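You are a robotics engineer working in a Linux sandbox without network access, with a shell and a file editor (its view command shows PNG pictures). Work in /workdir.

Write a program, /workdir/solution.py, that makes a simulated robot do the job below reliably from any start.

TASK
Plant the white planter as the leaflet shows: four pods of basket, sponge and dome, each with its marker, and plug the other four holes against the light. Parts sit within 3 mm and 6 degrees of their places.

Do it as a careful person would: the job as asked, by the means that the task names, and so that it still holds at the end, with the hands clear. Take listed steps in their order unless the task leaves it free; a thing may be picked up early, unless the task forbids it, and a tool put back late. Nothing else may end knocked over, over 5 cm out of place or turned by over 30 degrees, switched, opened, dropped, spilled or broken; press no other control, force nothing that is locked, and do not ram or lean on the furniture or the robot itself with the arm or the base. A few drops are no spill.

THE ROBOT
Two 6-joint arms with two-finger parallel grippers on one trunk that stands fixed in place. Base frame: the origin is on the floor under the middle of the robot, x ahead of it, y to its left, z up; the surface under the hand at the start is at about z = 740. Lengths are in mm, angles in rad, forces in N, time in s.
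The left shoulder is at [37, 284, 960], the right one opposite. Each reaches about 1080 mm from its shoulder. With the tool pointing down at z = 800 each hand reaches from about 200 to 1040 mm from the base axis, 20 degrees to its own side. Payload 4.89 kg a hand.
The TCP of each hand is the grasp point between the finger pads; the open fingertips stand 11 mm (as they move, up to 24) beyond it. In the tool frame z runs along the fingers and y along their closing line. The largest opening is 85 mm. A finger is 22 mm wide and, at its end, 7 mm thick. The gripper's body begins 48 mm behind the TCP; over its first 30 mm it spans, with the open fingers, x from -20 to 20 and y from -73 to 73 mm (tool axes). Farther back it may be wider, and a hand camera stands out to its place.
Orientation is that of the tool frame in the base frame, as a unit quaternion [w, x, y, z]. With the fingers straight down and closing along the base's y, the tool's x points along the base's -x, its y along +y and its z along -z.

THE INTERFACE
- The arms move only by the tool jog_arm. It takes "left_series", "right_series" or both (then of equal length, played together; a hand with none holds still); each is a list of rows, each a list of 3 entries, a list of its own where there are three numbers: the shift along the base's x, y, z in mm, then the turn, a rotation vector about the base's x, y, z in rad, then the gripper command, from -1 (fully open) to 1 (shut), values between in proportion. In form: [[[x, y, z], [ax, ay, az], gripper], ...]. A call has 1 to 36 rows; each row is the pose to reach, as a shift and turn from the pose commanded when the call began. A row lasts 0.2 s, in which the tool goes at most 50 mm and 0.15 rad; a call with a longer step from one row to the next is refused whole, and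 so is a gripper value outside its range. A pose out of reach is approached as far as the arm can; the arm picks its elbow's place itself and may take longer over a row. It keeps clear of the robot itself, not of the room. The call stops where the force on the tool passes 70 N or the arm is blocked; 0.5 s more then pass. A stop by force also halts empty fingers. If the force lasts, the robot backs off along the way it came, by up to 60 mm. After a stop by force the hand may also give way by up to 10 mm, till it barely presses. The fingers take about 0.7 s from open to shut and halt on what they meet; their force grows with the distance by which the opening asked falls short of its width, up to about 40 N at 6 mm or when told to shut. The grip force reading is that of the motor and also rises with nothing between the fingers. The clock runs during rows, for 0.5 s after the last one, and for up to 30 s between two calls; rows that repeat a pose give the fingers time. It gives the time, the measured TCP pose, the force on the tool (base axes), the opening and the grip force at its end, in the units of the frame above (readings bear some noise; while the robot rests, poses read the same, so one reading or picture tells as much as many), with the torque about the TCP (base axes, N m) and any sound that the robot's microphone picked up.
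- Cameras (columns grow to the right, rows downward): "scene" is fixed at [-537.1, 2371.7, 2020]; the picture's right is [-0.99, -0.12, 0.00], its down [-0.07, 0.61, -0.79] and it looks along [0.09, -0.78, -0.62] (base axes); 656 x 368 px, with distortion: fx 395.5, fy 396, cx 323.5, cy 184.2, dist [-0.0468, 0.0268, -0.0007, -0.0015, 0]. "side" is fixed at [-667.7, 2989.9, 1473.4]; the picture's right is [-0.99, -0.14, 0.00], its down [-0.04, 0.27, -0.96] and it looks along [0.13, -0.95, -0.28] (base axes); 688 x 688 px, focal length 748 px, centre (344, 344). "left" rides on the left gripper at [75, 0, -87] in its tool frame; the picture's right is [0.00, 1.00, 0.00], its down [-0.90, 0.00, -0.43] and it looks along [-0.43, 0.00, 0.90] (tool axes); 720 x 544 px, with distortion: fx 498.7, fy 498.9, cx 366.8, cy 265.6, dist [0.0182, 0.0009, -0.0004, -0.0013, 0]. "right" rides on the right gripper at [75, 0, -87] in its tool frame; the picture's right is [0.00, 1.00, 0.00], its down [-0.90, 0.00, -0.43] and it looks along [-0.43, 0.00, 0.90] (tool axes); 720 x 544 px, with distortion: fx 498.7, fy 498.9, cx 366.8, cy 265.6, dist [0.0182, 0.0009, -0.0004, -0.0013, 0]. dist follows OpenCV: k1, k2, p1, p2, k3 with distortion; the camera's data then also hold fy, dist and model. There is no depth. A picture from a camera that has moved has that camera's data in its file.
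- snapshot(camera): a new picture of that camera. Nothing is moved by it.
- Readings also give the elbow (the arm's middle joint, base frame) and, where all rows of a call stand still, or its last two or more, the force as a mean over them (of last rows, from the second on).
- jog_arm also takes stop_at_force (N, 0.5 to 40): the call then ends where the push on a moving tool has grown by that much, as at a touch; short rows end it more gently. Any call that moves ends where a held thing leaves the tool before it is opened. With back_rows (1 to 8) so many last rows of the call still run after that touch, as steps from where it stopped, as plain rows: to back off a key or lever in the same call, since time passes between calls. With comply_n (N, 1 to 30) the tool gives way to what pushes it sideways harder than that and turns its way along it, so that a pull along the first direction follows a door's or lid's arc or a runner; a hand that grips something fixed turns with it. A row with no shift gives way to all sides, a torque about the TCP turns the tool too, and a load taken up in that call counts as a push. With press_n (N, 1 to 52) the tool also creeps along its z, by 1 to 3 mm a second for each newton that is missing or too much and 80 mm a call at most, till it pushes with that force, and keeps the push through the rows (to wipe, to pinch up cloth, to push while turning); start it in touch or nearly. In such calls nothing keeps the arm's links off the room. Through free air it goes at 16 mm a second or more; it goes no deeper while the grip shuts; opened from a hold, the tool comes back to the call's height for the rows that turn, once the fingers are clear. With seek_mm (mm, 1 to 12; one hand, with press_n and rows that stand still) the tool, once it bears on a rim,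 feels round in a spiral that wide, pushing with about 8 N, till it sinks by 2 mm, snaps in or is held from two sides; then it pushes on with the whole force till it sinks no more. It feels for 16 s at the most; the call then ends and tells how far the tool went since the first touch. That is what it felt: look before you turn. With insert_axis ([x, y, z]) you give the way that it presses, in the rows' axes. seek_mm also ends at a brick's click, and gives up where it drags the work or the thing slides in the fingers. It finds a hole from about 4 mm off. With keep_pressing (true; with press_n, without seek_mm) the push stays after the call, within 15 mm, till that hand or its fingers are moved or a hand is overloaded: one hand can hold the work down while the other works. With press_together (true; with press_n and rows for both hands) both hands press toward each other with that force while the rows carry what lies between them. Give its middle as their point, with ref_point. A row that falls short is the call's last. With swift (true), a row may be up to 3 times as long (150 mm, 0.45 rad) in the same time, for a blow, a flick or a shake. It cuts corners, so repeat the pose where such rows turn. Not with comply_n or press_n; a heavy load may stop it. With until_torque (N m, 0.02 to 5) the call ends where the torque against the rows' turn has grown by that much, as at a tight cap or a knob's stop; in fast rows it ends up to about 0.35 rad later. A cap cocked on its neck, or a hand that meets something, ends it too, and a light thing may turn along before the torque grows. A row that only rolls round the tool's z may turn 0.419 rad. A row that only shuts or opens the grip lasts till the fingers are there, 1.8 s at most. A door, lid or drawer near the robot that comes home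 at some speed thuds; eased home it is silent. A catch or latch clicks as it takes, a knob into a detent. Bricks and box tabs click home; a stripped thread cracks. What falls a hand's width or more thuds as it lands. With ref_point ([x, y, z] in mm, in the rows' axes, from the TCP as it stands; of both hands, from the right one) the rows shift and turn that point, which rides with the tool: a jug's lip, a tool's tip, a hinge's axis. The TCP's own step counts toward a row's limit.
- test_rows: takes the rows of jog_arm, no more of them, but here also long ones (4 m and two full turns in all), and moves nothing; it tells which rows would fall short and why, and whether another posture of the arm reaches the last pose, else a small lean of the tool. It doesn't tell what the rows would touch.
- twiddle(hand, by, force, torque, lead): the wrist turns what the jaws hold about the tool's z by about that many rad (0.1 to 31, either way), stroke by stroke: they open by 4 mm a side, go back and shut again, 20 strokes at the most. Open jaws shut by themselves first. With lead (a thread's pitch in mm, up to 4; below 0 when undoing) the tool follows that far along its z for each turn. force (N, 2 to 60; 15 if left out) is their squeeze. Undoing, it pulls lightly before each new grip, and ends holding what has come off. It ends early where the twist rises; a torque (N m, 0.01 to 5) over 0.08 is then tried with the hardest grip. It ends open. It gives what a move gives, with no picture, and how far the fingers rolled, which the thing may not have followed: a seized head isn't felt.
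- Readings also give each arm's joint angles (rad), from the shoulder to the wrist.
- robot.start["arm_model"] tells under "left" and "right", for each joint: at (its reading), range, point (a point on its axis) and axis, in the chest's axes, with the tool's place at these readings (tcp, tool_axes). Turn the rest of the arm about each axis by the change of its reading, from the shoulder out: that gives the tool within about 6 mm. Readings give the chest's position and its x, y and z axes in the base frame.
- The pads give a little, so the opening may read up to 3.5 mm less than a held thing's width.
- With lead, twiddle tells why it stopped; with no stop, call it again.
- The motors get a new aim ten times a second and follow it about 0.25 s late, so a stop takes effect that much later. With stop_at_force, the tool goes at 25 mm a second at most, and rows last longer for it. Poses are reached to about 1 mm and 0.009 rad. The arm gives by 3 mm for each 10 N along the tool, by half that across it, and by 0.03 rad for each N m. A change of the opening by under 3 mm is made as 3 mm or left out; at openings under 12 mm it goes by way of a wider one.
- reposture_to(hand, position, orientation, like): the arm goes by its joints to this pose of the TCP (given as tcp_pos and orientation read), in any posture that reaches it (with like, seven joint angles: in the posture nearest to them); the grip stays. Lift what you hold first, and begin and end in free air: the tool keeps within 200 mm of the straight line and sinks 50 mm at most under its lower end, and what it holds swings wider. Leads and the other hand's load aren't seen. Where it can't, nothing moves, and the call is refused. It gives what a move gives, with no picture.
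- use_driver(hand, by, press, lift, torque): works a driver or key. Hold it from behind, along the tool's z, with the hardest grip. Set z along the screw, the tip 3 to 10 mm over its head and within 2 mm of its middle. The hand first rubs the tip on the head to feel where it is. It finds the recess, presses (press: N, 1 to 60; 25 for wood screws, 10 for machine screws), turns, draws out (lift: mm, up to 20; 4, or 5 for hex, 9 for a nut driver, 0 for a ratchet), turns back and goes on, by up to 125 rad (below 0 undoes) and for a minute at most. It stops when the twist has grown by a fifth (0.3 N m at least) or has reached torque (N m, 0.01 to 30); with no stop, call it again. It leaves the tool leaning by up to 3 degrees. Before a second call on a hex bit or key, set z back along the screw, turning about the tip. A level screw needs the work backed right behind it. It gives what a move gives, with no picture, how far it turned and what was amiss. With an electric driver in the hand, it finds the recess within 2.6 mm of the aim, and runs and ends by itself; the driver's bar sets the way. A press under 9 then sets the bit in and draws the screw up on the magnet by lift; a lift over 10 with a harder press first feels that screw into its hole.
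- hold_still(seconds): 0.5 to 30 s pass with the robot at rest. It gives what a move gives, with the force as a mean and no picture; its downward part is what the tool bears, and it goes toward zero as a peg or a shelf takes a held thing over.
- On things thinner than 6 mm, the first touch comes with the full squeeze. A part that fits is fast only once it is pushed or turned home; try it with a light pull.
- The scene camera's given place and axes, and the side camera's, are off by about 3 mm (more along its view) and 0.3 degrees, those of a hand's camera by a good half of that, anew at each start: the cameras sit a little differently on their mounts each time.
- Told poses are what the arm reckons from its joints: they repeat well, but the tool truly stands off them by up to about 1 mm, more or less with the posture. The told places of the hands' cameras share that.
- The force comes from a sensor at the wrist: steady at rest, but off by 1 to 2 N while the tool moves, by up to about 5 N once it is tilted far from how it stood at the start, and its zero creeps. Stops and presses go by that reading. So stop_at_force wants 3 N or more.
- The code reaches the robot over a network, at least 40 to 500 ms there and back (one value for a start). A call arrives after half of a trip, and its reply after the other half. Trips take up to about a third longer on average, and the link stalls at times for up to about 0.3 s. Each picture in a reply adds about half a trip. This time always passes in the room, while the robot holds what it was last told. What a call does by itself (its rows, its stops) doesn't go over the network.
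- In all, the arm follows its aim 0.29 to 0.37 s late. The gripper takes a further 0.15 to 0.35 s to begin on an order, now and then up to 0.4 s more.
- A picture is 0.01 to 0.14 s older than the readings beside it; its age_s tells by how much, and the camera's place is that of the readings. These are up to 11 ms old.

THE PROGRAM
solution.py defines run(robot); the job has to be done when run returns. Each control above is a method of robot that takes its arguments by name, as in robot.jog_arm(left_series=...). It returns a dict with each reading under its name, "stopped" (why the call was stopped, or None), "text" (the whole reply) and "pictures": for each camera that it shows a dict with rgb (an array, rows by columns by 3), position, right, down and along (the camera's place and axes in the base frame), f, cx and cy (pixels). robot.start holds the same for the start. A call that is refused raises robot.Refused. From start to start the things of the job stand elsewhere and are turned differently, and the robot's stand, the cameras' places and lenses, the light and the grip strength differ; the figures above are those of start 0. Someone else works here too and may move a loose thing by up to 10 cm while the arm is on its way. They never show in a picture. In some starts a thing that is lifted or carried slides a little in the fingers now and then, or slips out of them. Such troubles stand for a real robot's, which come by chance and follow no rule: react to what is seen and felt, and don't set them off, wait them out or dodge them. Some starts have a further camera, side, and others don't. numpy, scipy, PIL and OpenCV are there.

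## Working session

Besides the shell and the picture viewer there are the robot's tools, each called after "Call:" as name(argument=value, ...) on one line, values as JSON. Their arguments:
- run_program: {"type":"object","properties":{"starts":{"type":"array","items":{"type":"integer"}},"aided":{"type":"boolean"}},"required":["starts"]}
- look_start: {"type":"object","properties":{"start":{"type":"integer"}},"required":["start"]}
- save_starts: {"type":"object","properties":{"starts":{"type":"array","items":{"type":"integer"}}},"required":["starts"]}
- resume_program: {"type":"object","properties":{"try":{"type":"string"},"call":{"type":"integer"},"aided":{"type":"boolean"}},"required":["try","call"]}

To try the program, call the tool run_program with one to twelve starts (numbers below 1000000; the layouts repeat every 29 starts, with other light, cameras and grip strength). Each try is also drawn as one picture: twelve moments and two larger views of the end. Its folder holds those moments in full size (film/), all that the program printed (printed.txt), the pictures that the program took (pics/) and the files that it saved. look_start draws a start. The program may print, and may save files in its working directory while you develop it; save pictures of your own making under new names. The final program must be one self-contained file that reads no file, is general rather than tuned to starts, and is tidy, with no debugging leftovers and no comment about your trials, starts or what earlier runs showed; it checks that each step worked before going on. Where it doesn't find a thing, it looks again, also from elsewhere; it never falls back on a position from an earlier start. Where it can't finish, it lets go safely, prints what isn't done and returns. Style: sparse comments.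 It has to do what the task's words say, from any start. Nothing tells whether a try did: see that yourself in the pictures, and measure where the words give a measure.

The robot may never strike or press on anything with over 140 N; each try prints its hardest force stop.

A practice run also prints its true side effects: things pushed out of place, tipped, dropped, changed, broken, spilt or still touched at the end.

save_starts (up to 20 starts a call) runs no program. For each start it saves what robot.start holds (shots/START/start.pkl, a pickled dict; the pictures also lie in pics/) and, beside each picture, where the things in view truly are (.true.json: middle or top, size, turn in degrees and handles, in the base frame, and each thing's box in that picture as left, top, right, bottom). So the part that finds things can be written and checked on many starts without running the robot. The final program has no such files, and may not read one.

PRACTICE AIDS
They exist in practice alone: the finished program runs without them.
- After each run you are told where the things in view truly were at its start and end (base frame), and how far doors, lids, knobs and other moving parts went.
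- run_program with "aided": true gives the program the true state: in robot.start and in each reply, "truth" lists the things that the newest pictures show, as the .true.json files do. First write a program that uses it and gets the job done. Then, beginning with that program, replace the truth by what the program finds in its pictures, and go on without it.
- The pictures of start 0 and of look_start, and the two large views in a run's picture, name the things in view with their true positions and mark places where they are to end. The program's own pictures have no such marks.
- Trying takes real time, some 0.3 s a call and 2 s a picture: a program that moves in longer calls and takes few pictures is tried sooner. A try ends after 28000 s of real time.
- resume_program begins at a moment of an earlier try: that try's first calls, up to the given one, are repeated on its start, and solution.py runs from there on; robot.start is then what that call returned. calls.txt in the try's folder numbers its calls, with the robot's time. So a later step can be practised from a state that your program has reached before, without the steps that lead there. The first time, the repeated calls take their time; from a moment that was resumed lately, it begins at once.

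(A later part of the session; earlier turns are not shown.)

```bash
cd /workdir; cat src/a_base.py src/b_arm.py src/c_view.py
```

```text
"""Plants the white planter as its leaflet shows: baskets, sponges, domes, plugs, markers."""
import contextlib
import copy
import functools
import itertools
from collections import namedtuple

import cv2
import numpy as np
from scipy import ndimage
from scipy.spatial.transform import Rotation

X, Y, Z = np.eye(3)
TABLE = 740.0


def unit(v):
    v = np.asarray(v, float)
    return v / np.maximum(np.linalg.norm(v, axis=-1, keepdims=True), 1e-9)


def norm(v):
    return float(np.linalg.norm(v))


def turn(axis, degrees):
    return Rotation.from_rotvec(unit(axis) * np.radians(degrees)).as_matrix()


def heading(degrees):
    return np.array([np.cos(np.radians(degrees)), np.sin(np.radians(degrees)), 0.0])


def leaning(azimuth, tilt):
    """The direction that leans by tilt from straight up, toward azimuth."""
    return heading(azimuth) * np.sin(np.radians(tilt)) + Z * np.cos(np.radians(tilt))


def angle(a, b):
    return float(np.degrees(np.arccos(np.clip(unit(a) @ unit(b), -1, 1))))


def across(axis):
    """Two unit vectors square to axis and to each other."""
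    u = unit(np.cross(Y if abs(axis[1]) < 0.9 else X, axis))
    return u, np.cross(axis, u)


def tool_axes(z, y):
    z = unit(z)
    y = unit(y - z * (y @ z))
    return np.column_stack([np.cross(y, z), y, z])


def upright_tool(yaw=0.0):
    return tool_axes(-Z, heading(yaw + 90))


def circle(n):
    t = np.arange(n) * 2 * np.pi / n
    return np.column_stack([np.cos(t), np.sin(t), np.zeros(n)])


def sphere(n):
    """Directions spread evenly, from straight up to straight down."""
    return np.array([leaning(137.508 * k, np.degrees(np.arccos(1 - (2 * k + 1) / n))) for k in range(n)])


# ---------------------------------------------------------------- arms

Posture = namedtuple("Posture", "reach twist side joints")
CAMERA_AT = np.array([75.0, 0.0, -87.3])


def finger_reach(opening):
    """How far the fingertips stand beyond the TCP."""
    return float(np.sqrt(57.15 ** 2 - (opening / 2 - 4.9) ** 2) - 32.3)


def camera_turn(picture):
    return Rotation.from_matrix([picture[k] for k in ("right", "down", "along")]).as_matrix()


class Setback(Exception):
    """A step did not work out and has to be tried afresh."""


class Arm:
    UPPER, FORE, OFFSET, WRIST, HAND = 425.0, 392.0, 134.0, 100.0, 242.0
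    MAX_TWIST = 165.0

    def __init__(self, robot, name):
        self.robot, self.name = robot, name
        self.sign = 1 if name == "left" else -1
        start = robot.start
        self.base = np.add(start["chest position"], start["arm_model"][name]["point"][0])
        self.read(start)
        self.p, self.R, self.asked = self.at, self.axes, 85.0
        self.camera_axes = camera_turn(start["pictures"][name]) @ self.axes
        self.mount_error, self.wood, self.held = np.zeros(6), None, None
        self.rest = np.array([420.0, 420.0 * self.sign, 1120.0])

    def read(self, reply):
        w, x, y, z = reply[self.name + "_orientation"]
        self.at = np.array(reply[self.name + "_tcp_pos"], float)
        self.axes = Rotation.from_quat([x, y, z, w]).as_matrix()
        self.opening = reply[self.name + "_grip_width"]
        self.squeeze = reply[self.name + "_gripper_force"]
        self.force = np.array(reply[self.name + "_force"], float)

    def wrist_axes(self, p, z):
        wrist = p - self.HAND * z
        d = wrist - self.base
        swing = np.arcsin(np.clip(self.sign * self.OFFSET / np.hypot(d[0], d[1]), -1, 1))
        side = heading(np.degrees(np.arctan2(d[1], d[0]) + swing) + 90)
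        return wrist, side, unit(np.cross(z, side))

    def posture(self, p, R):
        """Where the links lie with the tool at this pose, elbow up."""
        z = R[:, 2]
        wrist, side, bend = self.wrist_axes(p, z)
        twist = np.degrees(np.arctan2(R[:, 0] @ np.cross(z, bend), -R[:, 0] @ bend))
        knuckle = wrist - self.WRIST * bend
        span = knuckle + self.sign * self.OFFSET * side - self.base
        reach = norm(span)
        along = min((self.UPPER ** 2 - self.FORE ** 2 + reach ** 2) / (2 * reach), self.UPPER)
        rise = np.sqrt(self.UPPER ** 2 - along ** 2)
        elbow = self.base + span / reach * along + np.cross(span / reach, side) * rise
        end = self.base + span
        return Posture(reach, twist, side, np.array([wrist, knuckle, end, (end + elbow) / 2, elbow]))

    def reaches(self, p, R):
        posture = self.posture(p, R)
        return (240 < posture.reach < 795 and abs(posture.twist) < self.MAX_TWIST
                and abs(posture.side @ R[:, 2]) < 0.94)

    def way(self, p0, R0, p1, R1, step=45.0):
        """Poses along a straight line, the wrist turning the way that its joints allow."""
        twist0, twist1 = self.posture(p0, R0).twist, self.posture(p1, R1).twist
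        sweep = angle(R0[:, 2], R1[:, 2])
        same = norm(R1 - R0) < 0.05
        n = int(max(norm(p1 - p0) / step, 0 if same else (abs(twist1 - twist0) + sweep) / 7.5)) + 1
        while True:
            poses = []
            for t in np.arange(1, n + 1) / n:
                p = p0 + t * (p1 - p0)
                z = unit((1 - t) * R0[:, 2] + t * R1[:, 2])
                bend = turn(-z, twist0 + t * (twist1 - twist0)) @ self.wrist_axes(p, z)[2]
                poses.append((p, R1 if same else tool_axes(z, np.cross(bend, z))))
            turns = np.array([R0] + [R for _, R in poses])
            if np.linalg.norm(np.diff(turns, axis=0), axis=(1, 2)).max() < 0.135 * np.sqrt(2):
                return poses
            n += max(1, n // 5)

    def play(self, poses, settle=1, **options):
        """Runs through these poses; gives the reason if the robot stopped before their end."""
        poses = list(poses) + [poses[-1]] * settle
        grip = float(np.clip(1 - self.asked / 42.5, -1, 1))
        while poses:
            rows = []
            for p, R in poses[:36]:
                rotation = Rotation.from_matrix(R @ self.R.T).as_rotvec()
                if norm(rotation) > 2.0:
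                    break
                rows.append([(p - self.p).tolist(), rotation.tolist(), grip])
            try:
                reply = self.robot.jog_arm(**{self.name + "_series": rows}, **options)
            except self.robot.Refused as refusal:
                raise Setback(f"a move was refused: {refusal}") from None
            self.read(reply)
            self.p, self.R = poses[len(rows) - 1]
            poses = poses[len(rows):]
            off = norm(self.at - self.p) > 6 or norm(self.axes - self.R) > 0.06
            if reply["stopped"] or (off and not poses):
                self.p, self.R = self.at, self.axes
                return reply["stopped"] or "fell short"
        self.p = (self.p + self.at) / 2
        self.R = Rotation.from_matrix(np.array([self.R, self.axes])).mean().as_matrix()
        return None

    def slide(self, shift, step, **options):
        """A straight move without turning."""
        n = int(norm(shift) / step) + 1
        return self.play([(self.p + shift * t / n, self.R) for t in range(1, n + 1)], **options)

    def home_in(self, p, R, step, **options):
        """A short straight move to this pose, reckoned from where the tool truly is."""
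        shift, rotation = p - self.at, Rotation.from_matrix(R @ self.axes.T).as_rotvec()
        n = int(max(norm(shift) / step, norm(rotation) / 0.07)) + 1
        return self.play([(self.p + shift * t, Rotation.from_rotvec(rotation * t).as_matrix() @ self.R)
                          for t in np.arange(1, n + 1) / n], **options)

    def set_opening(self, opening):
        if opening != self.asked:
            self.asked = opening
            if self.play([(self.p, self.R)]):
                self.play([(self.p, self.R)])

    def set_gap(self, gap):
        """Brings the empty fingers to this very opening; they move in coarse steps, so it may take a few goes."""
        for i, detour in enumerate((85, 85, 22.5, 50.3, 0, 85, 41.6, 15.2, 62.4, 85)):
            self.set_opening(detour)
            self.set_opening(gap - 0.3 + 0.15 * (i % 3))
            if -0.4 - 0.1 * max(i - 4, 0) < self.opening - gap < 0.4:
                break
        self.asked = self.opening

    def grips(self):
        return self.squeeze > 0.35 and (self.asked > 0 or self.opening > 1.2)

    def look(self):
        picture = self.robot.snapshot(camera=self.name)["pictures"][self.name]
        self.axes = camera_turn(picture).T @ self.camera_axes
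        return View(self, picture)

    def carried(self, p, R):
        """The held part with the tool at this pose."""
        return self.held.moved(p + R @ self.held.p, R @ self.held.R)

    def viewpoint(self, target, toward_camera, distance, yaw=0.0, above=0.0):
        """The tool pose that has the target so many degrees above the picture's middle."""
        sight = -unit(toward_camera)
        right = unit(heading(yaw + 90) - sight * (sight @ heading(yaw + 90)))
        along = turn(right, -above) @ sight
        R = np.column_stack([right, np.cross(along, right), along]) @ self.camera_axes
        R = tool_axes(R[:, 2], R[:, 1])
        return target - sight * distance - R @ CAMERA_AT, R


# ---------------------------------------------------------------- pictures

def ramp(values, low, high):
    return np.clip((values - low) / (high - low), 0, 1)


def blur(image, sigma):
    if sigma < 8:
        return cv2.GaussianBlur(image, (0, 0), sigma)
    small = cv2.resize(image, None, fx=0.125, fy=0.125, interpolation=cv2.INTER_AREA)
    return cv2.resize(cv2.GaussianBlur(small, (0, 0), sigma / 8), image.shape[::-1])


def surrounding(image, where):
    """The local mean of the image over these pixels."""
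    weight = where.astype(np.float32)
    overall = (image * weight).sum() / (weight.sum() + 1)
    return (blur(image * weight, 24) + 1e-3 * overall) / (blur(weight, 24) + 1e-3)


def sample(image, pixels):
    """Interpolated values at these pixels, NaN outside the picture."""
    flat = pixels.reshape(-1, 2).astype(np.float32)
    padded = np.resize(flat, (-(-len(flat) // 1024), 1024, 2))
    values = cv2.remap(image, padded, None, cv2.INTER_LINEAR, borderValue=np.nan)
    return values.ravel()[:len(flat)].reshape(pixels.shape[:-1])


def known_mean(values, axis=None, default=np.nan):
    count = np.isfinite(values).sum(axis)
    return np.where(count > 0, np.nansum(values, axis) / np.maximum(count, 1), default)


def box_corners(low, high):
    return np.array([[x, y, z] for x in (low[0], high[0]) for y in (low[1], high[1])
                     for z in (low[2], high[2])], float)


def finger_boxes(opening):
    """Boxes that hold the finger on the +y side: pad, backing, link."""
    inner, tip = opening / 2, finger_reach(opening)
    return [((-11, inner, tip - 38), (11, inner + 7.5, tip)),
            ((-11, inner, tip - 38), (11, inner + 14.5, tip - 6)),
            ((-14, max(inner - 4, 0), tip - 56), (14, inner + 27, tip - 36))]


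class View:
    """One picture of a hand camera, freed of distortion, its colours taken relative to the table's wood."""

    def __init__(self, arm, picture):
        self.arm, self.tool = arm, (arm.at, arm.axes)
        self.focal = np.array([picture["f"], picture.get("fy", picture["f"])])
        self.middle = np.array([picture["cx"], picture["cy"]])
        lens = np.array([[self.focal[0], 0, self.middle[0]], [0, self.focal[1], self.middle[1]], [0, 0, 1]])
        rgb = cv2.undistort(picture["rgb"], lens, np.array(picture.get("dist", np.zeros(5)), float))
        self.told_at = arm.at + arm.axes @ CAMERA_AT
        self.told_axes = camera_turn(picture)
        self.mount(arm.mount_error)

        self.hidden = np.ones(rgb.shape[:2], bool)
        self.hidden[4:-4, 4:-4] = False
        for side in (1, -1):
            for box in finger_boxes(arm.opening):
                self.hidden |= self.outline(arm.at + box_corners(*box) * [1, side, 1] @ arm.axes.T, grow=6)

        self.rgb = cv2.GaussianBlur(rgb.astype(np.float32), (0, 0), 0.7)
        red, green, blue = np.log(self.rgb + 2).transpose(2, 0, 1)
        warm, greenish = red - blue, 2 * green - red - blue
        if arm.wood is None:
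            wood = ~self.hidden & (warm > np.percentile(warm[~self.hidden], 88) - 0.12)
            arm.wood = float(np.median(warm[wood])), float(np.median(greenish[wood]))
        self.pale, self.green = arm.wood[0] - warm, greenish - arm.wood[1]
        self.light = (red + green + blue) / 3
        wood = ~self.hidden & (abs(self.pale) < 0.19) & (abs(self.green) < 0.06)
        self.bright = self.light - surrounding(self.light, wood)
        self.paler = self.pale - surrounding(self.pale, wood)

    def mount(self, error):
        self.at = self.told_at + error[:3] @ self.told_axes
        self.axes = Rotation.from_rotvec(error[3:]).as_matrix() @ self.told_axes

    def project(self, points):
        local = (points - self.at) @ self.axes.T
        return local[..., :2] / np.maximum(local[..., 2:], 1.0) * self.focal + self.middle

    def rays(self, pixels):
        flat = (pixels - self.middle) / self.focal
        return unit(np.concatenate([flat, np.ones_like(flat[..., :1])], axis=-1) @ self.axes)

    def on_level(self, pixels, z):
        rays = self.rays(pixels)
        return self.at + rays * ((z - self.at[2]) / rays[..., 2])[..., None]

    def outline(self, points, grow=0):
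        """The pixels that the convex hull of these points covers, as far as it lies before the camera."""
        mask = np.zeros(self.hidden.shape, np.uint8)
        depth = (points - self.at) @ self.axes[2] - 25
        front, back = depth > 0, depth <= 0
        if not front.any():
            return mask > 0
        share = (depth[front, None] / (depth[front, None] - depth[back]))[..., None]
        cuts = (1 - share) * points[front, None] + share * points[back]
        hull = cv2.convexHull(self.project(np.vstack([points[front], *cuts])).round().astype(np.int32))
        cv2.fillConvexPoly(mask, hull, 1)
        if grow:
            cv2.polylines(mask, [hull], True, 1, 2 * grow)
        return mask > 0

    def outlines(self, parts, grow=0):
        mask = np.zeros(self.hidden.shape, bool)
        for part in parts:
            for piece in part.pieces:
                mask |= self.outline(part.p + piece @ part.R.T, grow)
        return mask

    def seen(self, image, hidden=False):
        return np.where(self.hidden | hidden, np.nan, image).astype(np.float32)


def climb(score, start, spread, rounds=8, tries=120):
    """Random search for the highest score near start; score takes many guesses at once."""
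    random = np.random.default_rng(0)
    best, spread = np.array(start, float), np.array(spread, float)
    for _ in range(rounds):
        guesses = best + random.standard_normal((tries, len(best))) * spread
        guesses[0] = best
        top = guesses[np.argsort(-score(guesses))[:tries // 8]]
        best = np.average(top, axis=0, weights=np.linspace(1, 0.1, len(top)) ** 2)
        spread = 0.35 * spread + 0.65 * top.std(axis=0)
    return best, float(score(best[None])[0])
```

```bash
cd /workdir; cat src/d_fixtures.py src/e_parts.py
```

```text
# ---------------------------------------------------------------- planter, boards, leaflet

DECK, RIM, BOARD = TABLE + 92, TABLE + 95, TABLE + 9
HOLES = np.array([[u, v, DECK] for u in (-119, -47, 25, 97) for v in (-32, 32)], float)
SLOTS = HOLES + 31 * X
HOLE_RADIUS, SLOT_RADIUS, RING_RADIUS = 16.0, 3.75, 9.5
CELL = 4.0
GROUND = np.stack(np.meshgrid(np.arange(120, 1240, CELL), np.arange(-820, 820, CELL), indexing="ij"), axis=-1)


def placed(points, pose):
    """Points of a thing that stands at (x, y, yaw); for several poses, a set of points each."""
    x, y, yaw = np.moveaxis(np.asarray(pose, float), -1, 0)[..., None]
    c, s = np.cos(np.radians(yaw)), np.sin(np.radians(yaw))
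    u, v, z = np.transpose(points)
    return np.stack([x + c * u - s * v, y + s * u + c * v, z + 0 * x], axis=-1)


def within(points, pose):
    """The points in the frame of a thing that stands at (x, y, yaw)."""
    return (points - [pose[0], pose[1], 0]) @ turn(Z, pose[2])


def rounded_box(half_u, half_v, corner, z, spacing):
    """Points around a box with round corners, and their outward normals."""
    points, normals = [], []
    for quarter in range(4):
        a, b = (half_u, half_v)[quarter % 2], (half_v, half_u)[quarter % 2]
        side = np.linspace(corner - b, b - corner, max(2, int(2 * (b - corner) / spacing)))
        bend = np.array([heading(t) for t in np.linspace(0, 90, int(1.6 * corner / spacing) + 2)[1:-1]])
        bend = bend.reshape(-1, 3)
        spin = turn(Z, 90 * quarter).T
        points += [(a * X + side[:, None] * Y) @ spin, ([a - corner, b - corner, 0] + corner * bend) @ spin]
        normals += [np.tile(X @ spin, (len(side), 1)), bend @ spin]
    return np.vstack(points) + z * Z, np.vstack(normals)


def from_above(views, images, z):
    """The mean of the images over the level plane at this height."""
    points = np.dstack([GROUND, np.full(GROUND.shape[:2], z)])
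    return known_mean(np.array([sample(image, view.project(points)) for view, image in zip(views, images)]), 0)


def locate(views, images, inside, outside, yaws, allowed=True):
    """Poses (x, y, yaw), best first, at which the images are high inside and low outside."""
    points = np.vstack([inside, outside])
    weights = np.r_[np.full(len(inside), 1 / len(inside)), np.full(len(outside), -1 / len(outside))]
    layers = {z: np.nan_to_num(from_above(views, images, z) - 0.5).astype(np.float32) for z in set(points[:, 2])}
    half = int(np.hypot(*points.T[:2]).max() / CELL) + 1
    found = []
    for yaw in yaws:
        cells = np.round(placed(points, (0, 0, yaw))[:, :2] / CELL).astype(int) + half
        score = 0
        for z, layer in layers.items():
            kernel = np.zeros((2 * half + 1,) * 2, np.float32)
            np.add.at(kernel, tuple(cells.T), weights * (points[:, 2] == z))
            score = score + cv2.filter2D(layer, -1, kernel, borderType=cv2.BORDER_CONSTANT)
        score = np.where(allowed, score, -1)
        best = np.unravel_index(np.argmax(score), score.shape)
        found.append((score[best], *GROUND[best], yaw))

    def contrast(poses):
        at = placed(points, poses)
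        values = np.array([sample(image, view.project(at)) for view, image in zip(views, images)])
        return known_mean(values, 0, 0.5) @ weights
    return climb(contrast, max(found)[1:], (3, 3, 1.5), rounds=5)


def deck_edges():
    """Points on the edges in the deck, their outward normals, and whether the outside is lighter (0: either)."""
    rim, rim_normals = rounded_box(155.3, 72.6, 30, DECK + 1.5, 7)
    groups = [(rim, rim_normals, 1)]
    for hole, slot in zip(HOLES, SLOTS):
        groups += [(hole + HOLE_RADIUS * circle(24), circle(24), 0), (slot + SLOT_RADIUS * circle(8), circle(8), 1),
                   (slot + RING_RADIUS * circle(16), circle(16), -1)]
    return (np.vstack([g[0] for g in groups]), np.vstack([g[1] for g in groups]),
            np.concatenate([np.full(len(g[0]), g[2]) for g in groups]))


EDGE_POINTS, EDGE_NORMALS, EDGE_SENSE = deck_edges()


def find_edges(view, image, pose, reach):
    """The deck's edges that show within reach of their places: their numbers and pixels."""
    steps = np.linspace(-reach, reach, 25)
    lines = EDGE_POINTS[:, None] + steps[:, None] * EDGE_NORMALS[:, None]
    profile = sample(image, view.project(placed(lines.reshape(-1, 3), pose))).reshape(len(lines), -1)
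    whole = np.isfinite(profile).all(axis=1)
    slope = np.gradient(np.nan_to_num(profile), steps, axis=1)
    slope = np.where(EDGE_SENSE[:, None] == 0, abs(slope), slope * EDGE_SENSE[:, None])
    peak = slope.argmax(axis=1)
    near = (abs(np.arange(25) - peak[:, None]) * (steps[1] - steps[0]) < 1.1) * np.maximum(slope, 0) ** 2
    shift = near @ steps / np.maximum(near.sum(axis=1), 1e-9)
    strong = slope.max(axis=1) * norm(view.at[2] - DECK) / 300 > 0.09 * np.nan_to_num(profile).mean(axis=1) + 1.5
    index = np.flatnonzero(whole & strong & (peak > 1) & (peak < 23))
    points = EDGE_POINTS[index] + shift[index, None] * EDGE_NORMALS[index]
    return index, view.project(placed(points, pose))


def fit_planter(views, pose, reaches=(8, 4, 2.5, 2), calibrate=False, covered=None, doubt=50.0):
    """Moves the pose, and if asked the camera's mount, onto the edges. Also gives how many of them fit."""
    covered = covered or [False] * len(views)
    images = [view.seen(view.rgb.max(axis=2), mask) for view, mask in zip(views, covered)]
    state = np.r_[pose, views[0].arm.mount_error] if calibrate else np.array(pose, float)
    spread = np.array([doubt, doubt, doubt / 3, 1.2, 1.2, 2.2, 0.002, 0.002, 0.002])[:len(state)]
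    expected = np.r_[pose, np.zeros(6)][:len(state)]

    def misses(state):
        result = []
        for view, (index, pixels) in zip(views, edges):
            if calibrate:
                view.mount(state[3:])
            off = view.on_level(pixels, EDGE_POINTS[index, 2]) - placed(EDGE_POINTS[index], state[:3])
            result.append((off * placed(EDGE_NORMALS[index], (0, 0, state[2]))).sum(axis=1))
        return np.concatenate(result)

    for reach in reaches:
        edges = [find_edges(view, image, state[:3], reach) for view, image in zip(views, images)]
        for _ in range(4):
            miss = misses(state)
            slopes = np.column_stack([(misses(state + step) - miss) * 1e3 for step in np.diag(spread) * 1e-3])
            weight = 0.5 / (1 + (miss / (0.2 * reach)) ** 2) ** 2
            normal = slopes.T @ (slopes * weight[:, None]) + np.eye(len(state))
            state = state - spread * np.linalg.solve(normal, slopes.T @ (miss * weight) + (state - expected) / spread)
    miss = misses(state)
    if calibrate:
        views[0].arm.mount_error = state[3:]
    return state[:3], int((abs(miss) < 0.6).sum())


def grid(us, vs, z):
    return np.array([[u, v, z] for u in us for v in vs], float)


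def find_planter(views):
    """The planter's pose, as yet uncertain by half a turn, or None."""
    images = [view.seen(ramp(view.pale, 0.3, 0.45)) for view in views]
    inside = np.vstack([rounded_box(a, a - 82, 25, DECK, 12)[0] for a in (150, 125)])
    outside = np.vstack([rounded_box(a, a - 82, 35, DECK, 12)[0] for a in (164, 176)])
    pose, contrast = locate(views, images, inside, outside, range(-90, 90, 4))
    return pose if contrast > 0.55 else None


def find_table(views):
    """The corners of the table top, as far as the views show it."""
    images = [view.seen(blur(view.pale + 1.5 * np.maximum(-view.green, 0), 2) < 0.21) for view in views]
    wood = cv2.morphologyEx((from_above(views, images, TABLE) > 0.7).astype(np.uint8), cv2.MORPH_OPEN, np.ones((5, 5)))
    rows, columns = (np.flatnonzero(count > 0.3 * count.max())[[0, -1]] for count in (wood.sum(1), wood.sum(0)))
    return grid(GROUND[rows, 0, 0] + [-2, 2], GROUND[0, columns, 1] + [-2, 2], TABLE)


Block = namedtuple("Block", "u half_u half_v top corner")
PLANTER = Block(0, 158.5, 76, DECK, 32)
BASKET_BOARD = [Block(0, 75, 150, BOARD, 0), Block(35, 21, 127, TABLE + 25, 0), Block(-40, 19, 127, TABLE + 25, 0)]
DOME_BOARD = [Block(0, 105, 150, BOARD, 0), Block(74, 13, 120, TABLE + 39, 0)]
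LEAFLET_HALF_WIDTH, LEAFLET_HALF_DEPTH, LEAFLET_TOP, LEAFLET_SLOPE = 210.0, 96.5, TABLE + 265, 0.55


def rack_border(rack, gap):
    half_u, half_v = rack.half_u + gap, rack.half_v + gap
    return rack.u * X + np.vstack([grid([-half_u, half_u], np.linspace(-half_v, half_v, 20), rack.top),
                                   grid(np.linspace(4 - rack.half_u, rack.half_u - 4, 12), [-half_v, half_v], rack.top)])


def leaflet_face(us, z):
    return grid(us, [(z - TABLE) * LEAFLET_SLOPE - LEAFLET_HALF_DEPTH], z)


def find_board(views, hidden, blocks, allowed):
    """The boards are of the table's colour; they are found by their darker, redder racks."""
    images = [view.seen(ramp(-view.green - 0.25 * view.pale, 0.02, 0.09) * (view.pale < 0.1), mask | (view.pale > 0.2))
              for view, mask in zip(views, hidden)]
    inside, outside = (np.vstack([rack_border(rack, gap) for rack in blocks[1:] for gap in gaps])
                       for gaps in ((-2, -6), (3, 8)))
    return locate(views, images, inside, outside, range(-120, -57, 3), allowed)


def find_leaflet(views, hidden, allowed):
    images = [view.seen(ramp(view.pale, 0.16, 0.28), mask) for view, mask in zip(views, hidden)]
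    levels = TABLE + np.array([10, 60, 120])
    inside = np.vstack([leaflet_face(np.linspace(-200, 200, 21), z) for z in levels])
    outside = np.vstack([leaflet_face([-240, -230, -220, 220, 230, 240], z) for z in levels[:2]]
                        + [grid(np.linspace(-200, 200, 21), [-104], TABLE)])
    return locate(views, images, inside, outside, range(-126, -50, 4), allowed)[0]
# ---------------------------------------------------------------- parts

# profile: convex pieces as (radius, height) about the part's middle; plate: the fin or flag as (half width, from, to);
# seat: height of the middle once in place; hue: a marker's colour as (pale, green).
Kind = namedtuple("Kind", "name half profile plate seat hue")
BASKET = Kind("basket", 24, [[(10.25, -24), (14.75, 21.5)], [(20.75, 21.5), (20.75, 24)]], None, DECK - 21.5, None)
SPONGE = Kind("sponge", 19, [[(8, -19), (11.75, 19)]], None, DECK - 25, None)
DOME = Kind("dome", 16, [[(12.3, -16), (12.3, -9.7)], [(19.5, -9.7), (19.5, -8.5)],
                         [(16.5, -8.5), (16.2, 5), (14, 11.5), (7.5, 15.2), (1, 16)]], None, DECK + 12, None)
PLUG = Kind("plug", 10, [[(13.5, -10), (13.5, -2.6)], [(19.4, -2.6), (19.4, -1)]], (12.5, -1, 9.5), DECK + 3.5, None)
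MARKERS = [Kind(name + " marker", 43, [[(1.5, -43), (3.25, -36), (3.25, -15)], [(5.5, -15), (5.5, -12.5)],
                                       [(2.5, -12.5), (2.5, 22)]], (14, 22, 43), DECK + 15, hue)
           for name, hue in (("basil", (-0.28, 0.95)), ("dill", (-1.0, 0.76)), ("thyme", (0.62, -0.82)),
                             ("mint", (-1.25, 0.19)))]
KINDS = {kind.name: kind for kind in (BASKET, SPONGE, DOME, PLUG, *MARKERS)}
RING = circle(28)


def pieces_of(kind, cut):
    """The convex pieces of a part as point sets, without what lies below the cut."""
    pieces = []
    for piece in kind.profile:
        radii, heights = np.transpose(piece)
        if heights[-1] > cut:
            heights_left = np.unique(np.maximum(heights, cut))
            pieces.append(np.vstack([RING * np.interp(h, heights, radii) + h * Z for h in heights_left]))
    if kind.plate:
        half, low, high = kind.plate
        arch = [[half * x, side, low + (high - low) * y] for x, y, _ in circle(16)[:9] for side in (-1.2, 1.2)]
        pieces.append(np.array(arch) if kind is PLUG else box_corners((-half, -1.5, low), (half, 1.5, high)))
    return pieces


def corner_distance(a, b):
    """The signed distance from a square corner, given those from its two faces."""
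    return np.hypot(np.maximum(a, 0), np.maximum(b, 0)) + np.minimum(np.maximum(a, b), 0)


class Part:
    """A part's middle p and its axes R; cut is the height up to which it is sunk in a hole."""

    def __init__(self, kind, p, R, cut=-99.0):
        self.kind, self.p, self.R, self.cut = kind, np.array(p, float), R, cut
        self.pieces = pieces_of(kind, cut)
        self.misfit = 0.0

    def moved(self, p, R):
        other = copy.copy(self)
        other.p, other.R = p, R
        return other

    @property
    def axis(self):
        return self.R[:, 2]

    @property
    def tilt(self):
        return angle(self.axis, Z)

    def points(self):
        return self.p + np.vstack(self.pieces) @ self.R.T

    def distance(self, points):
        height = (points - self.p) @ self.axis
        radius = np.sqrt(np.maximum(((points - self.p) ** 2).sum(axis=-1) - height ** 2, 0))
        plate = [[(self.kind.plate[0], h) for h in self.kind.plate[1:]]] if self.kind.plate else []
        result = np.inf
        for piece in self.kind.profile + plate:
            radii, heights = np.transpose(piece)
            beyond = np.maximum(heights[0] - height, height - heights[-1])
            result = np.minimum(result, corner_distance(radius - np.interp(height, heights, radii), beyond))
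        return result


def nearest_hue(pale, green):
    """The number of the marker colour that is closest, and how much of it there is."""
    hues = np.array([marker.hue for marker in MARKERS], np.float32)
    along = np.stack([pale, green], axis=-1) @ unit(hues).T.astype(np.float32)
    nearest = along.argmax(axis=-1)
    return nearest, along.max(axis=-1) / np.linalg.norm(hues, axis=1)[nearest]


def read_rings(views, planter):
    """Which slot has the ring of which marker's colour."""
    points = placed(np.vstack([slot + 6.7 * RING for slot in SLOTS]), planter)
    samples = np.array([[sample(view.seen(image), view.project(points)) for image in (view.pale, view.green)]
                        for view in views])
    colours = known_mean(samples.reshape(len(views), 2, len(SLOTS), -1), (0, 3), 0).T
    ringed = np.argsort(-np.linalg.norm(colours - np.median(colours, axis=0), axis=1))[:4]
    hues = unit([marker.hue for marker in MARKERS])
    order = max(itertools.permutations(ringed), key=lambda slots: (unit(colours[list(slots)]) * hues).sum())
    return {marker.name: int(slot) for marker, slot in zip(MARKERS, order)}


def against_wood(view, kind):
    """How much each pixel looks like this kind of part rather than like wood."""
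    if kind.hue:
        nearest, strength = nearest_hue(view.pale, view.green)
        unlike_shade = ramp(view.bright - view.paler / 2, -0.85, -0.5) if kind.hue[0] < -0.5 else 1
        return ramp(strength, 0.32, 0.62) * (nearest == MARKERS.index(kind)) * unlike_shade
    if kind is SPONGE:
        peat = ramp(view.paler - 1.5 * view.green, 0.08, 0.26) * ramp(-view.bright, 0.15, 0.5)
        return np.maximum(peat, ramp(-view.bright, 1.2, 1.7) * ramp(view.green, 0.12, 0.04))
    if kind is PLUG:
        return np.maximum(ramp(view.paler, 0.12, 0.36), ramp(-view.bright, 1.3, 1.8))
    return ramp(view.paler, 0.12, 0.36) if kind is BASKET else ramp(view.paler, 0.1, 0.3)


def against_deck(view, kind, bare):
    """The same against the grey deck, of which the bare pixels are given."""
    pale, green, light = (image - surrounding(image, bare) for image in (view.pale, view.green, view.light))
    if kind.hue:
        return against_wood(view, kind) * ramp(np.hypot(pale, green), 0.25, 0.45)
    if kind is SPONGE:
        return ramp(-pale, 0.1, 0.24) * (green < 0.05)
    if kind is PLUG:
        return ramp(-light, 0.08, 0.3)
    return ramp(light, 0.2, 0.55) * (np.hypot(pale, green) < 0.4)


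class Patch:
    """The piece of a view around one part, in which outlines are drawn and compared."""

    def __init__(self, view, image, part, size):
        self.view, self.size = view, size
        self.mm = 2 * (np.hypot(part.kind.half, 20) + 12) / size
        self.scale = norm(part.p - view.at) / view.focal[0] / self.mm
        self.origin = view.project(part.p) - size / 2 / self.scale
        warp = np.column_stack([np.eye(2), -self.origin]) * self.scale
        target = cv2.warpAffine(image, warp, (size, size), borderValue=np.nan)
        self.known, self.target = np.isfinite(target).astype(np.float32), np.nan_to_num(target)
        if part.kind is BASKET:
            slot = cv2.getStructuringElement(cv2.MORPH_ELLIPSE, (int(5 / self.mm) * 2 + 1,) * 2)
            self.target = cv2.morphologyEx(self.target, cv2.MORPH_CLOSE, slot)

    def draw(self, part):
        mask = np.zeros((self.size, self.size), np.float32)
        pixels = ((self.view.project(part.points()) - self.origin) * self.scale).astype(np.float32)
        start = 0
        for piece in part.pieces:
            hull = cv2.convexHull(pixels[start:start + len(piece)])[:, 0]
            hull -= 0.4 * np.sign(hull - hull.mean(axis=0))
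            cv2.fillConvexPoly(mask, (hull * 16).round().astype(np.int32), 1.0, shift=4)
            start += len(piece)
        return mask * self.known


def misfit(patches, part):
    """0 where the outline matches the pictures, 1 where it covers nothing like the part."""
    wrong = area = 0
    for patch in patches:
        drawn = patch.draw(part)
        near = cv2.dilate(drawn, np.ones((int(4 / patch.mm) * 2 + 1,) * 2, np.uint8))
        wrong += (abs(drawn - patch.target) * near).sum() * patch.mm ** 2
        area += drawn.sum() * patch.mm ** 2
    return wrong / area if area > 60 else 1.0


def unexplained(patches, part):
    return sum((patch.draw(part) * (1 - 2 * patch.target)).sum() * patch.mm ** 2 for patch in patches)


def shifted(part, step):
    return part.moved(part.p + step[:3], Rotation.from_rotvec(step[3:]).as_matrix() @ part.R)


def free_moves(part):
    """Unit steps (shift, rotation) in all the ways that change a part's outline."""
    lever = 1 / max(part.kind.half, 20)
    turns = part.R.T[:3 if part.kind.hue else 2] * lever * np.array([[1], [1], [3]])[:3 if part.kind.hue else 2]
    return np.vstack([np.eye(6)[:3], np.column_stack([0 * turns, turns])])


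def fit_outline(patches, part, moves, blurs, stiffness=0.0):
    """Gauss-Newton steps along the given moves; stiffness pulls each of them back to the start."""
    gone = np.zeros(len(moves))
    stiffness = np.eye(len(moves)) * stiffness
    for width in blurs:
        step = max(0.6 * width, 0.5)
        trials = [(shifted(part, move * step), shifted(part, -move * step)) for move in moves]
        normal, pull = stiffness + 0.02 * np.eye(len(moves)), -stiffness @ gone
        for patch in patches:
            def soft(image):
                return cv2.GaussianBlur(image, (0, 0), max(width / patch.mm, 0.9)).ravel() * patch.mm
            slopes = np.array([soft(patch.draw(a) - patch.draw(b)) for a, b in trials]) / (2 * step)
            normal = normal + width * slopes @ slopes.T
            pull = pull + width * slopes @ soft(patch.target * patch.known - patch.draw(part))
        change = np.linalg.solve(normal + 0.02 * np.diag(np.diag(normal)), pull)
        change *= min(1, 3 * width / max(norm(change), 1e-9))
        part, gone = shifted(part, change @ moves), gone + change
    return part


def pointing(axis, side=None):
    x = across(axis)[0] if side is None else unit(side - axis * (side @ axis))
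    return np.column_stack([x, np.cross(axis, x), axis])


def poses_to_try(kind, spot):
    """A part turned every way, each with the bulk of it at the spot."""
    bulk = {"basket": 7, "sponge": 2, "dome": 0, "plug": -3}.get(kind.name, 14)
    model = Part(kind, spot, np.eye(3))
    for tilt, count in ((0, 1), (30, 6), (58, 10), (86, 24 if kind.hue else 14), (110, 10), (145, 5), (180, 1)):
        for azimuth in np.arange(count) * 360 / count:
            axis = leaning(azimuth, tilt)
            yield model.moved(spot - bulk * axis, pointing(axis, heading(azimuth + 90)))


def fin_direction(views, plug):
    """The plug turned so that its x runs along the edges that show on its disc."""
    u, v = np.meshgrid(*[np.arange(-17, 17.1, 0.5)] * 2)
    points = plug.p + np.dstack([u, v, np.ones_like(u)]) @ plug.R.T
    doubled = 0
    for view in views:
        down, right = np.gradient(blur(sample(view.seen(view.light), view.project(points)), 1.5))
        doubled += np.nansum((right + 1j * down) ** 2 * (np.hypot(u, v) < 12.5))
    return plug.moved(plug.p, plug.R @ turn(Z, np.degrees(np.angle(doubled)) / 2 + 90))


class Rims:
    """Tells how well the circular rims of a dome or a plug lie on the edges in some views."""

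    def __init__(self, views, kind):
        self.views, self.kind = views, kind
        self.edges = {width: [self.edge_field(view, width) for view in views] for width in (2.2, 1.2)}

    @staticmethod
    def edge_field(view, width):
        """Each pixel's edge strength and doubled direction, as the two parts of a complex number."""
        slopes = [np.gradient(blur(image, width)) for image in (view.light, view.pale)]
        doubled = sum((right + 1j * down) ** 2 for down, right in slopes) + 1e-12
        doubled *= np.sqrt(np.minimum(np.sqrt(abs(doubled)) * width / 0.05, 1)) / abs(doubled)
        return view.seen(doubled.real), view.seen(doubled.imag)

    def ring(self, middles, axes, radius, width):
        u = unit(np.cross(axes, [0.3, 0.9, 0.1]))
        points = middles[:, None] + radius * circle(32)[:, :2] @ np.stack([u, np.cross(axes, u)], axis=1)
        scores = []
        for view, (real, imaginary) in zip(self.views, self.edges[width]):
            pixels = view.project(points)
            chords = (np.roll(pixels, 1, axis=1) - np.roll(pixels, -1, axis=1)) @ [1, 1j] + 1e-6
            normals = -chords ** 2 / abs(chords) / abs(chords).mean(axis=1, keepdims=True)
            scores.append(known_mean(sample(real, pixels) * normals.real + sample(imaginary, pixels) * normals.imag,
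                                     1, 0.3))
        return np.array(scores)

    def score(self, guesses, width=1.2):
        """For many guesses at once, each the part's middle followed by 20 times its axis."""
        middles, axes = guesses[:, :3], unit(guesses[:, 3:])
        (spigot, foot), (flange, low), (_, high) = self.kind.profile[0][0], *self.kind.profile[1]
        below = self.ring(middles + foot * axes, axes, spigot, width)
        if self.kind is PLUG:
            below = np.where([((view.at - middles) * axes).sum(axis=1) < 0 for view in self.views], below, 0.4)
        return (0.7 * self.ring(middles + (low + high) / 2 * axes, axes, flange, width) + 0.3 * below).mean(axis=0)

    def refined(self, part):
        guess = np.r_[part.p, 20 * part.axis]
        for width in (2.2, 1.2):
            guess, _ = climb(lambda guesses: self.score(guesses, width), guess, [0.45 * width] * 6, rounds=4, tries=80)
        part = part.moved(guess[:3], pointing(unit(guess[3:])))
        return fin_direction(self.views, part) if self.kind is PLUG else part


def edge_share(views, part, others, play, foot=None):
    """The share of the part's outline, beyond the foot, that shows as an edge, the part being off by play at most."""
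    steps = np.arange(-3.6, 3.7, 0.4)
    shifts = play * np.vstack([np.zeros(3), 0.5 * circle(6), circle(12)])
    hits = []
    for view in views:
        mask = view.outlines([part]).astype(np.float32)
        border = (mask > cv2.erode(mask, np.ones((3, 3)))) & (True if foot is None else ~view.outline(foot))
        outward = -unit(np.dstack(np.gradient(blur(mask, 1.5)))[border][:, ::-1])
        scale = view.focal[0] / norm(part.p - view.at)
        lines = np.argwhere(border)[:, None, ::-1] + outward[:, None] * steps[:, None] * scale
        hidden = view.outlines([other for other in others if norm(other.p - view.at) < norm(part.p - view.at)], grow=2)
        if len(lines):
            slope = np.linalg.norm([np.gradient(sample(view.seen(image, hidden), lines), steps, axis=1)
                                    for image in (view.light, view.pale, view.green)], axis=0)
            expected = outward @ (view.project(part.p + shifts) - view.project(part.p)).T / scale
            peaks = (slope >= ndimage.maximum_filter1d(slope, 7)) & (slope > np.maximum(0.04, 0.3 * slope.max(1)[:, None]))
            found = (peaks[..., None] & (abs(steps[:, None] - expected[:, None]) < 1.0)).any(axis=1)
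            hits += list(found[np.isfinite(slope).all(axis=1)])
    return np.mean(hits, axis=0).max() if len(hits) > 40 else 0.0


def peat_tint(views, mouth):
    """How much browner than a basket's flange the inside of its mouth is."""
    colours = []
    for points in (mouth + 17.5 * RING, np.vstack([mouth - 4 * Z + radius * RING for radius in (3, 5, 7)])):
        red, green, blue = np.log(2 + known_mean(np.array(
            [[sample(view.seen(view.rgb[..., i]), view.project(points)) for i in range(3)] for view in views]), (0, 2)))
        colours.append(red - blue - 1.5 * (2 * green - red - blue))
    return colours[1] - colours[0]


def spots_of(views, images, levels, size):
    """Places, the plainest first, at which all views show something of about this size."""
    volume = []
    for z in levels:
        points = np.dstack([GROUND, np.full(GROUND.shape[:2], z)])
        values = np.array([sample(image, view.project(points)) for view, image in zip(views, images)])
        agreed = np.nansum(values, axis=0) / np.maximum(np.isfinite(values).sum(axis=0) + 0.3, 2.3)
        volume.append(blur(agreed.astype(np.float32) ** 2, size / CELL))
    volume = np.array(volume)
    peaks = np.argwhere((volume == ndimage.maximum_filter(volume, (9, 5, 5))) & (volume > 0.25))
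    return [np.r_[GROUND[i, j], levels[k]] for k, i, j in sorted(peaks, key=lambda peak: -volume[tuple(peak)])]


def thickened(image, size):
    return cv2.dilate(np.nan_to_num(image), np.ones((size, size))) + 0 * image


def kind_by_brightness(views, images, spot):
    """Baskets are lighter than the wood, plugs darker, domes about as light."""
    shown = np.concatenate([view.bright[view.outline(spot + 19 * RING) & (np.nan_to_num(image) > 0.8)]
                            for view, image in zip(views, images)] + [[0]])
    return PLUG if np.median(shown) < -0.45 else BASKET if np.percentile(shown, 80) > 0.38 else DOME


def parts_distance(points, parts, reach):
    """The distance to the nearest part, as far as that is under reach."""
    flat = np.reshape(points, (-1, 3))
    result = np.full(len(flat), float(reach))
    for part in parts:
        near = ((flat - part.p) ** 2).sum(axis=1) < (reach + part.kind.half + 10) ** 2
        if near.any():
            result[near] = np.minimum(result[near], part.distance(flat[near]))
    return result.reshape(np.shape(points)[:-1])
```

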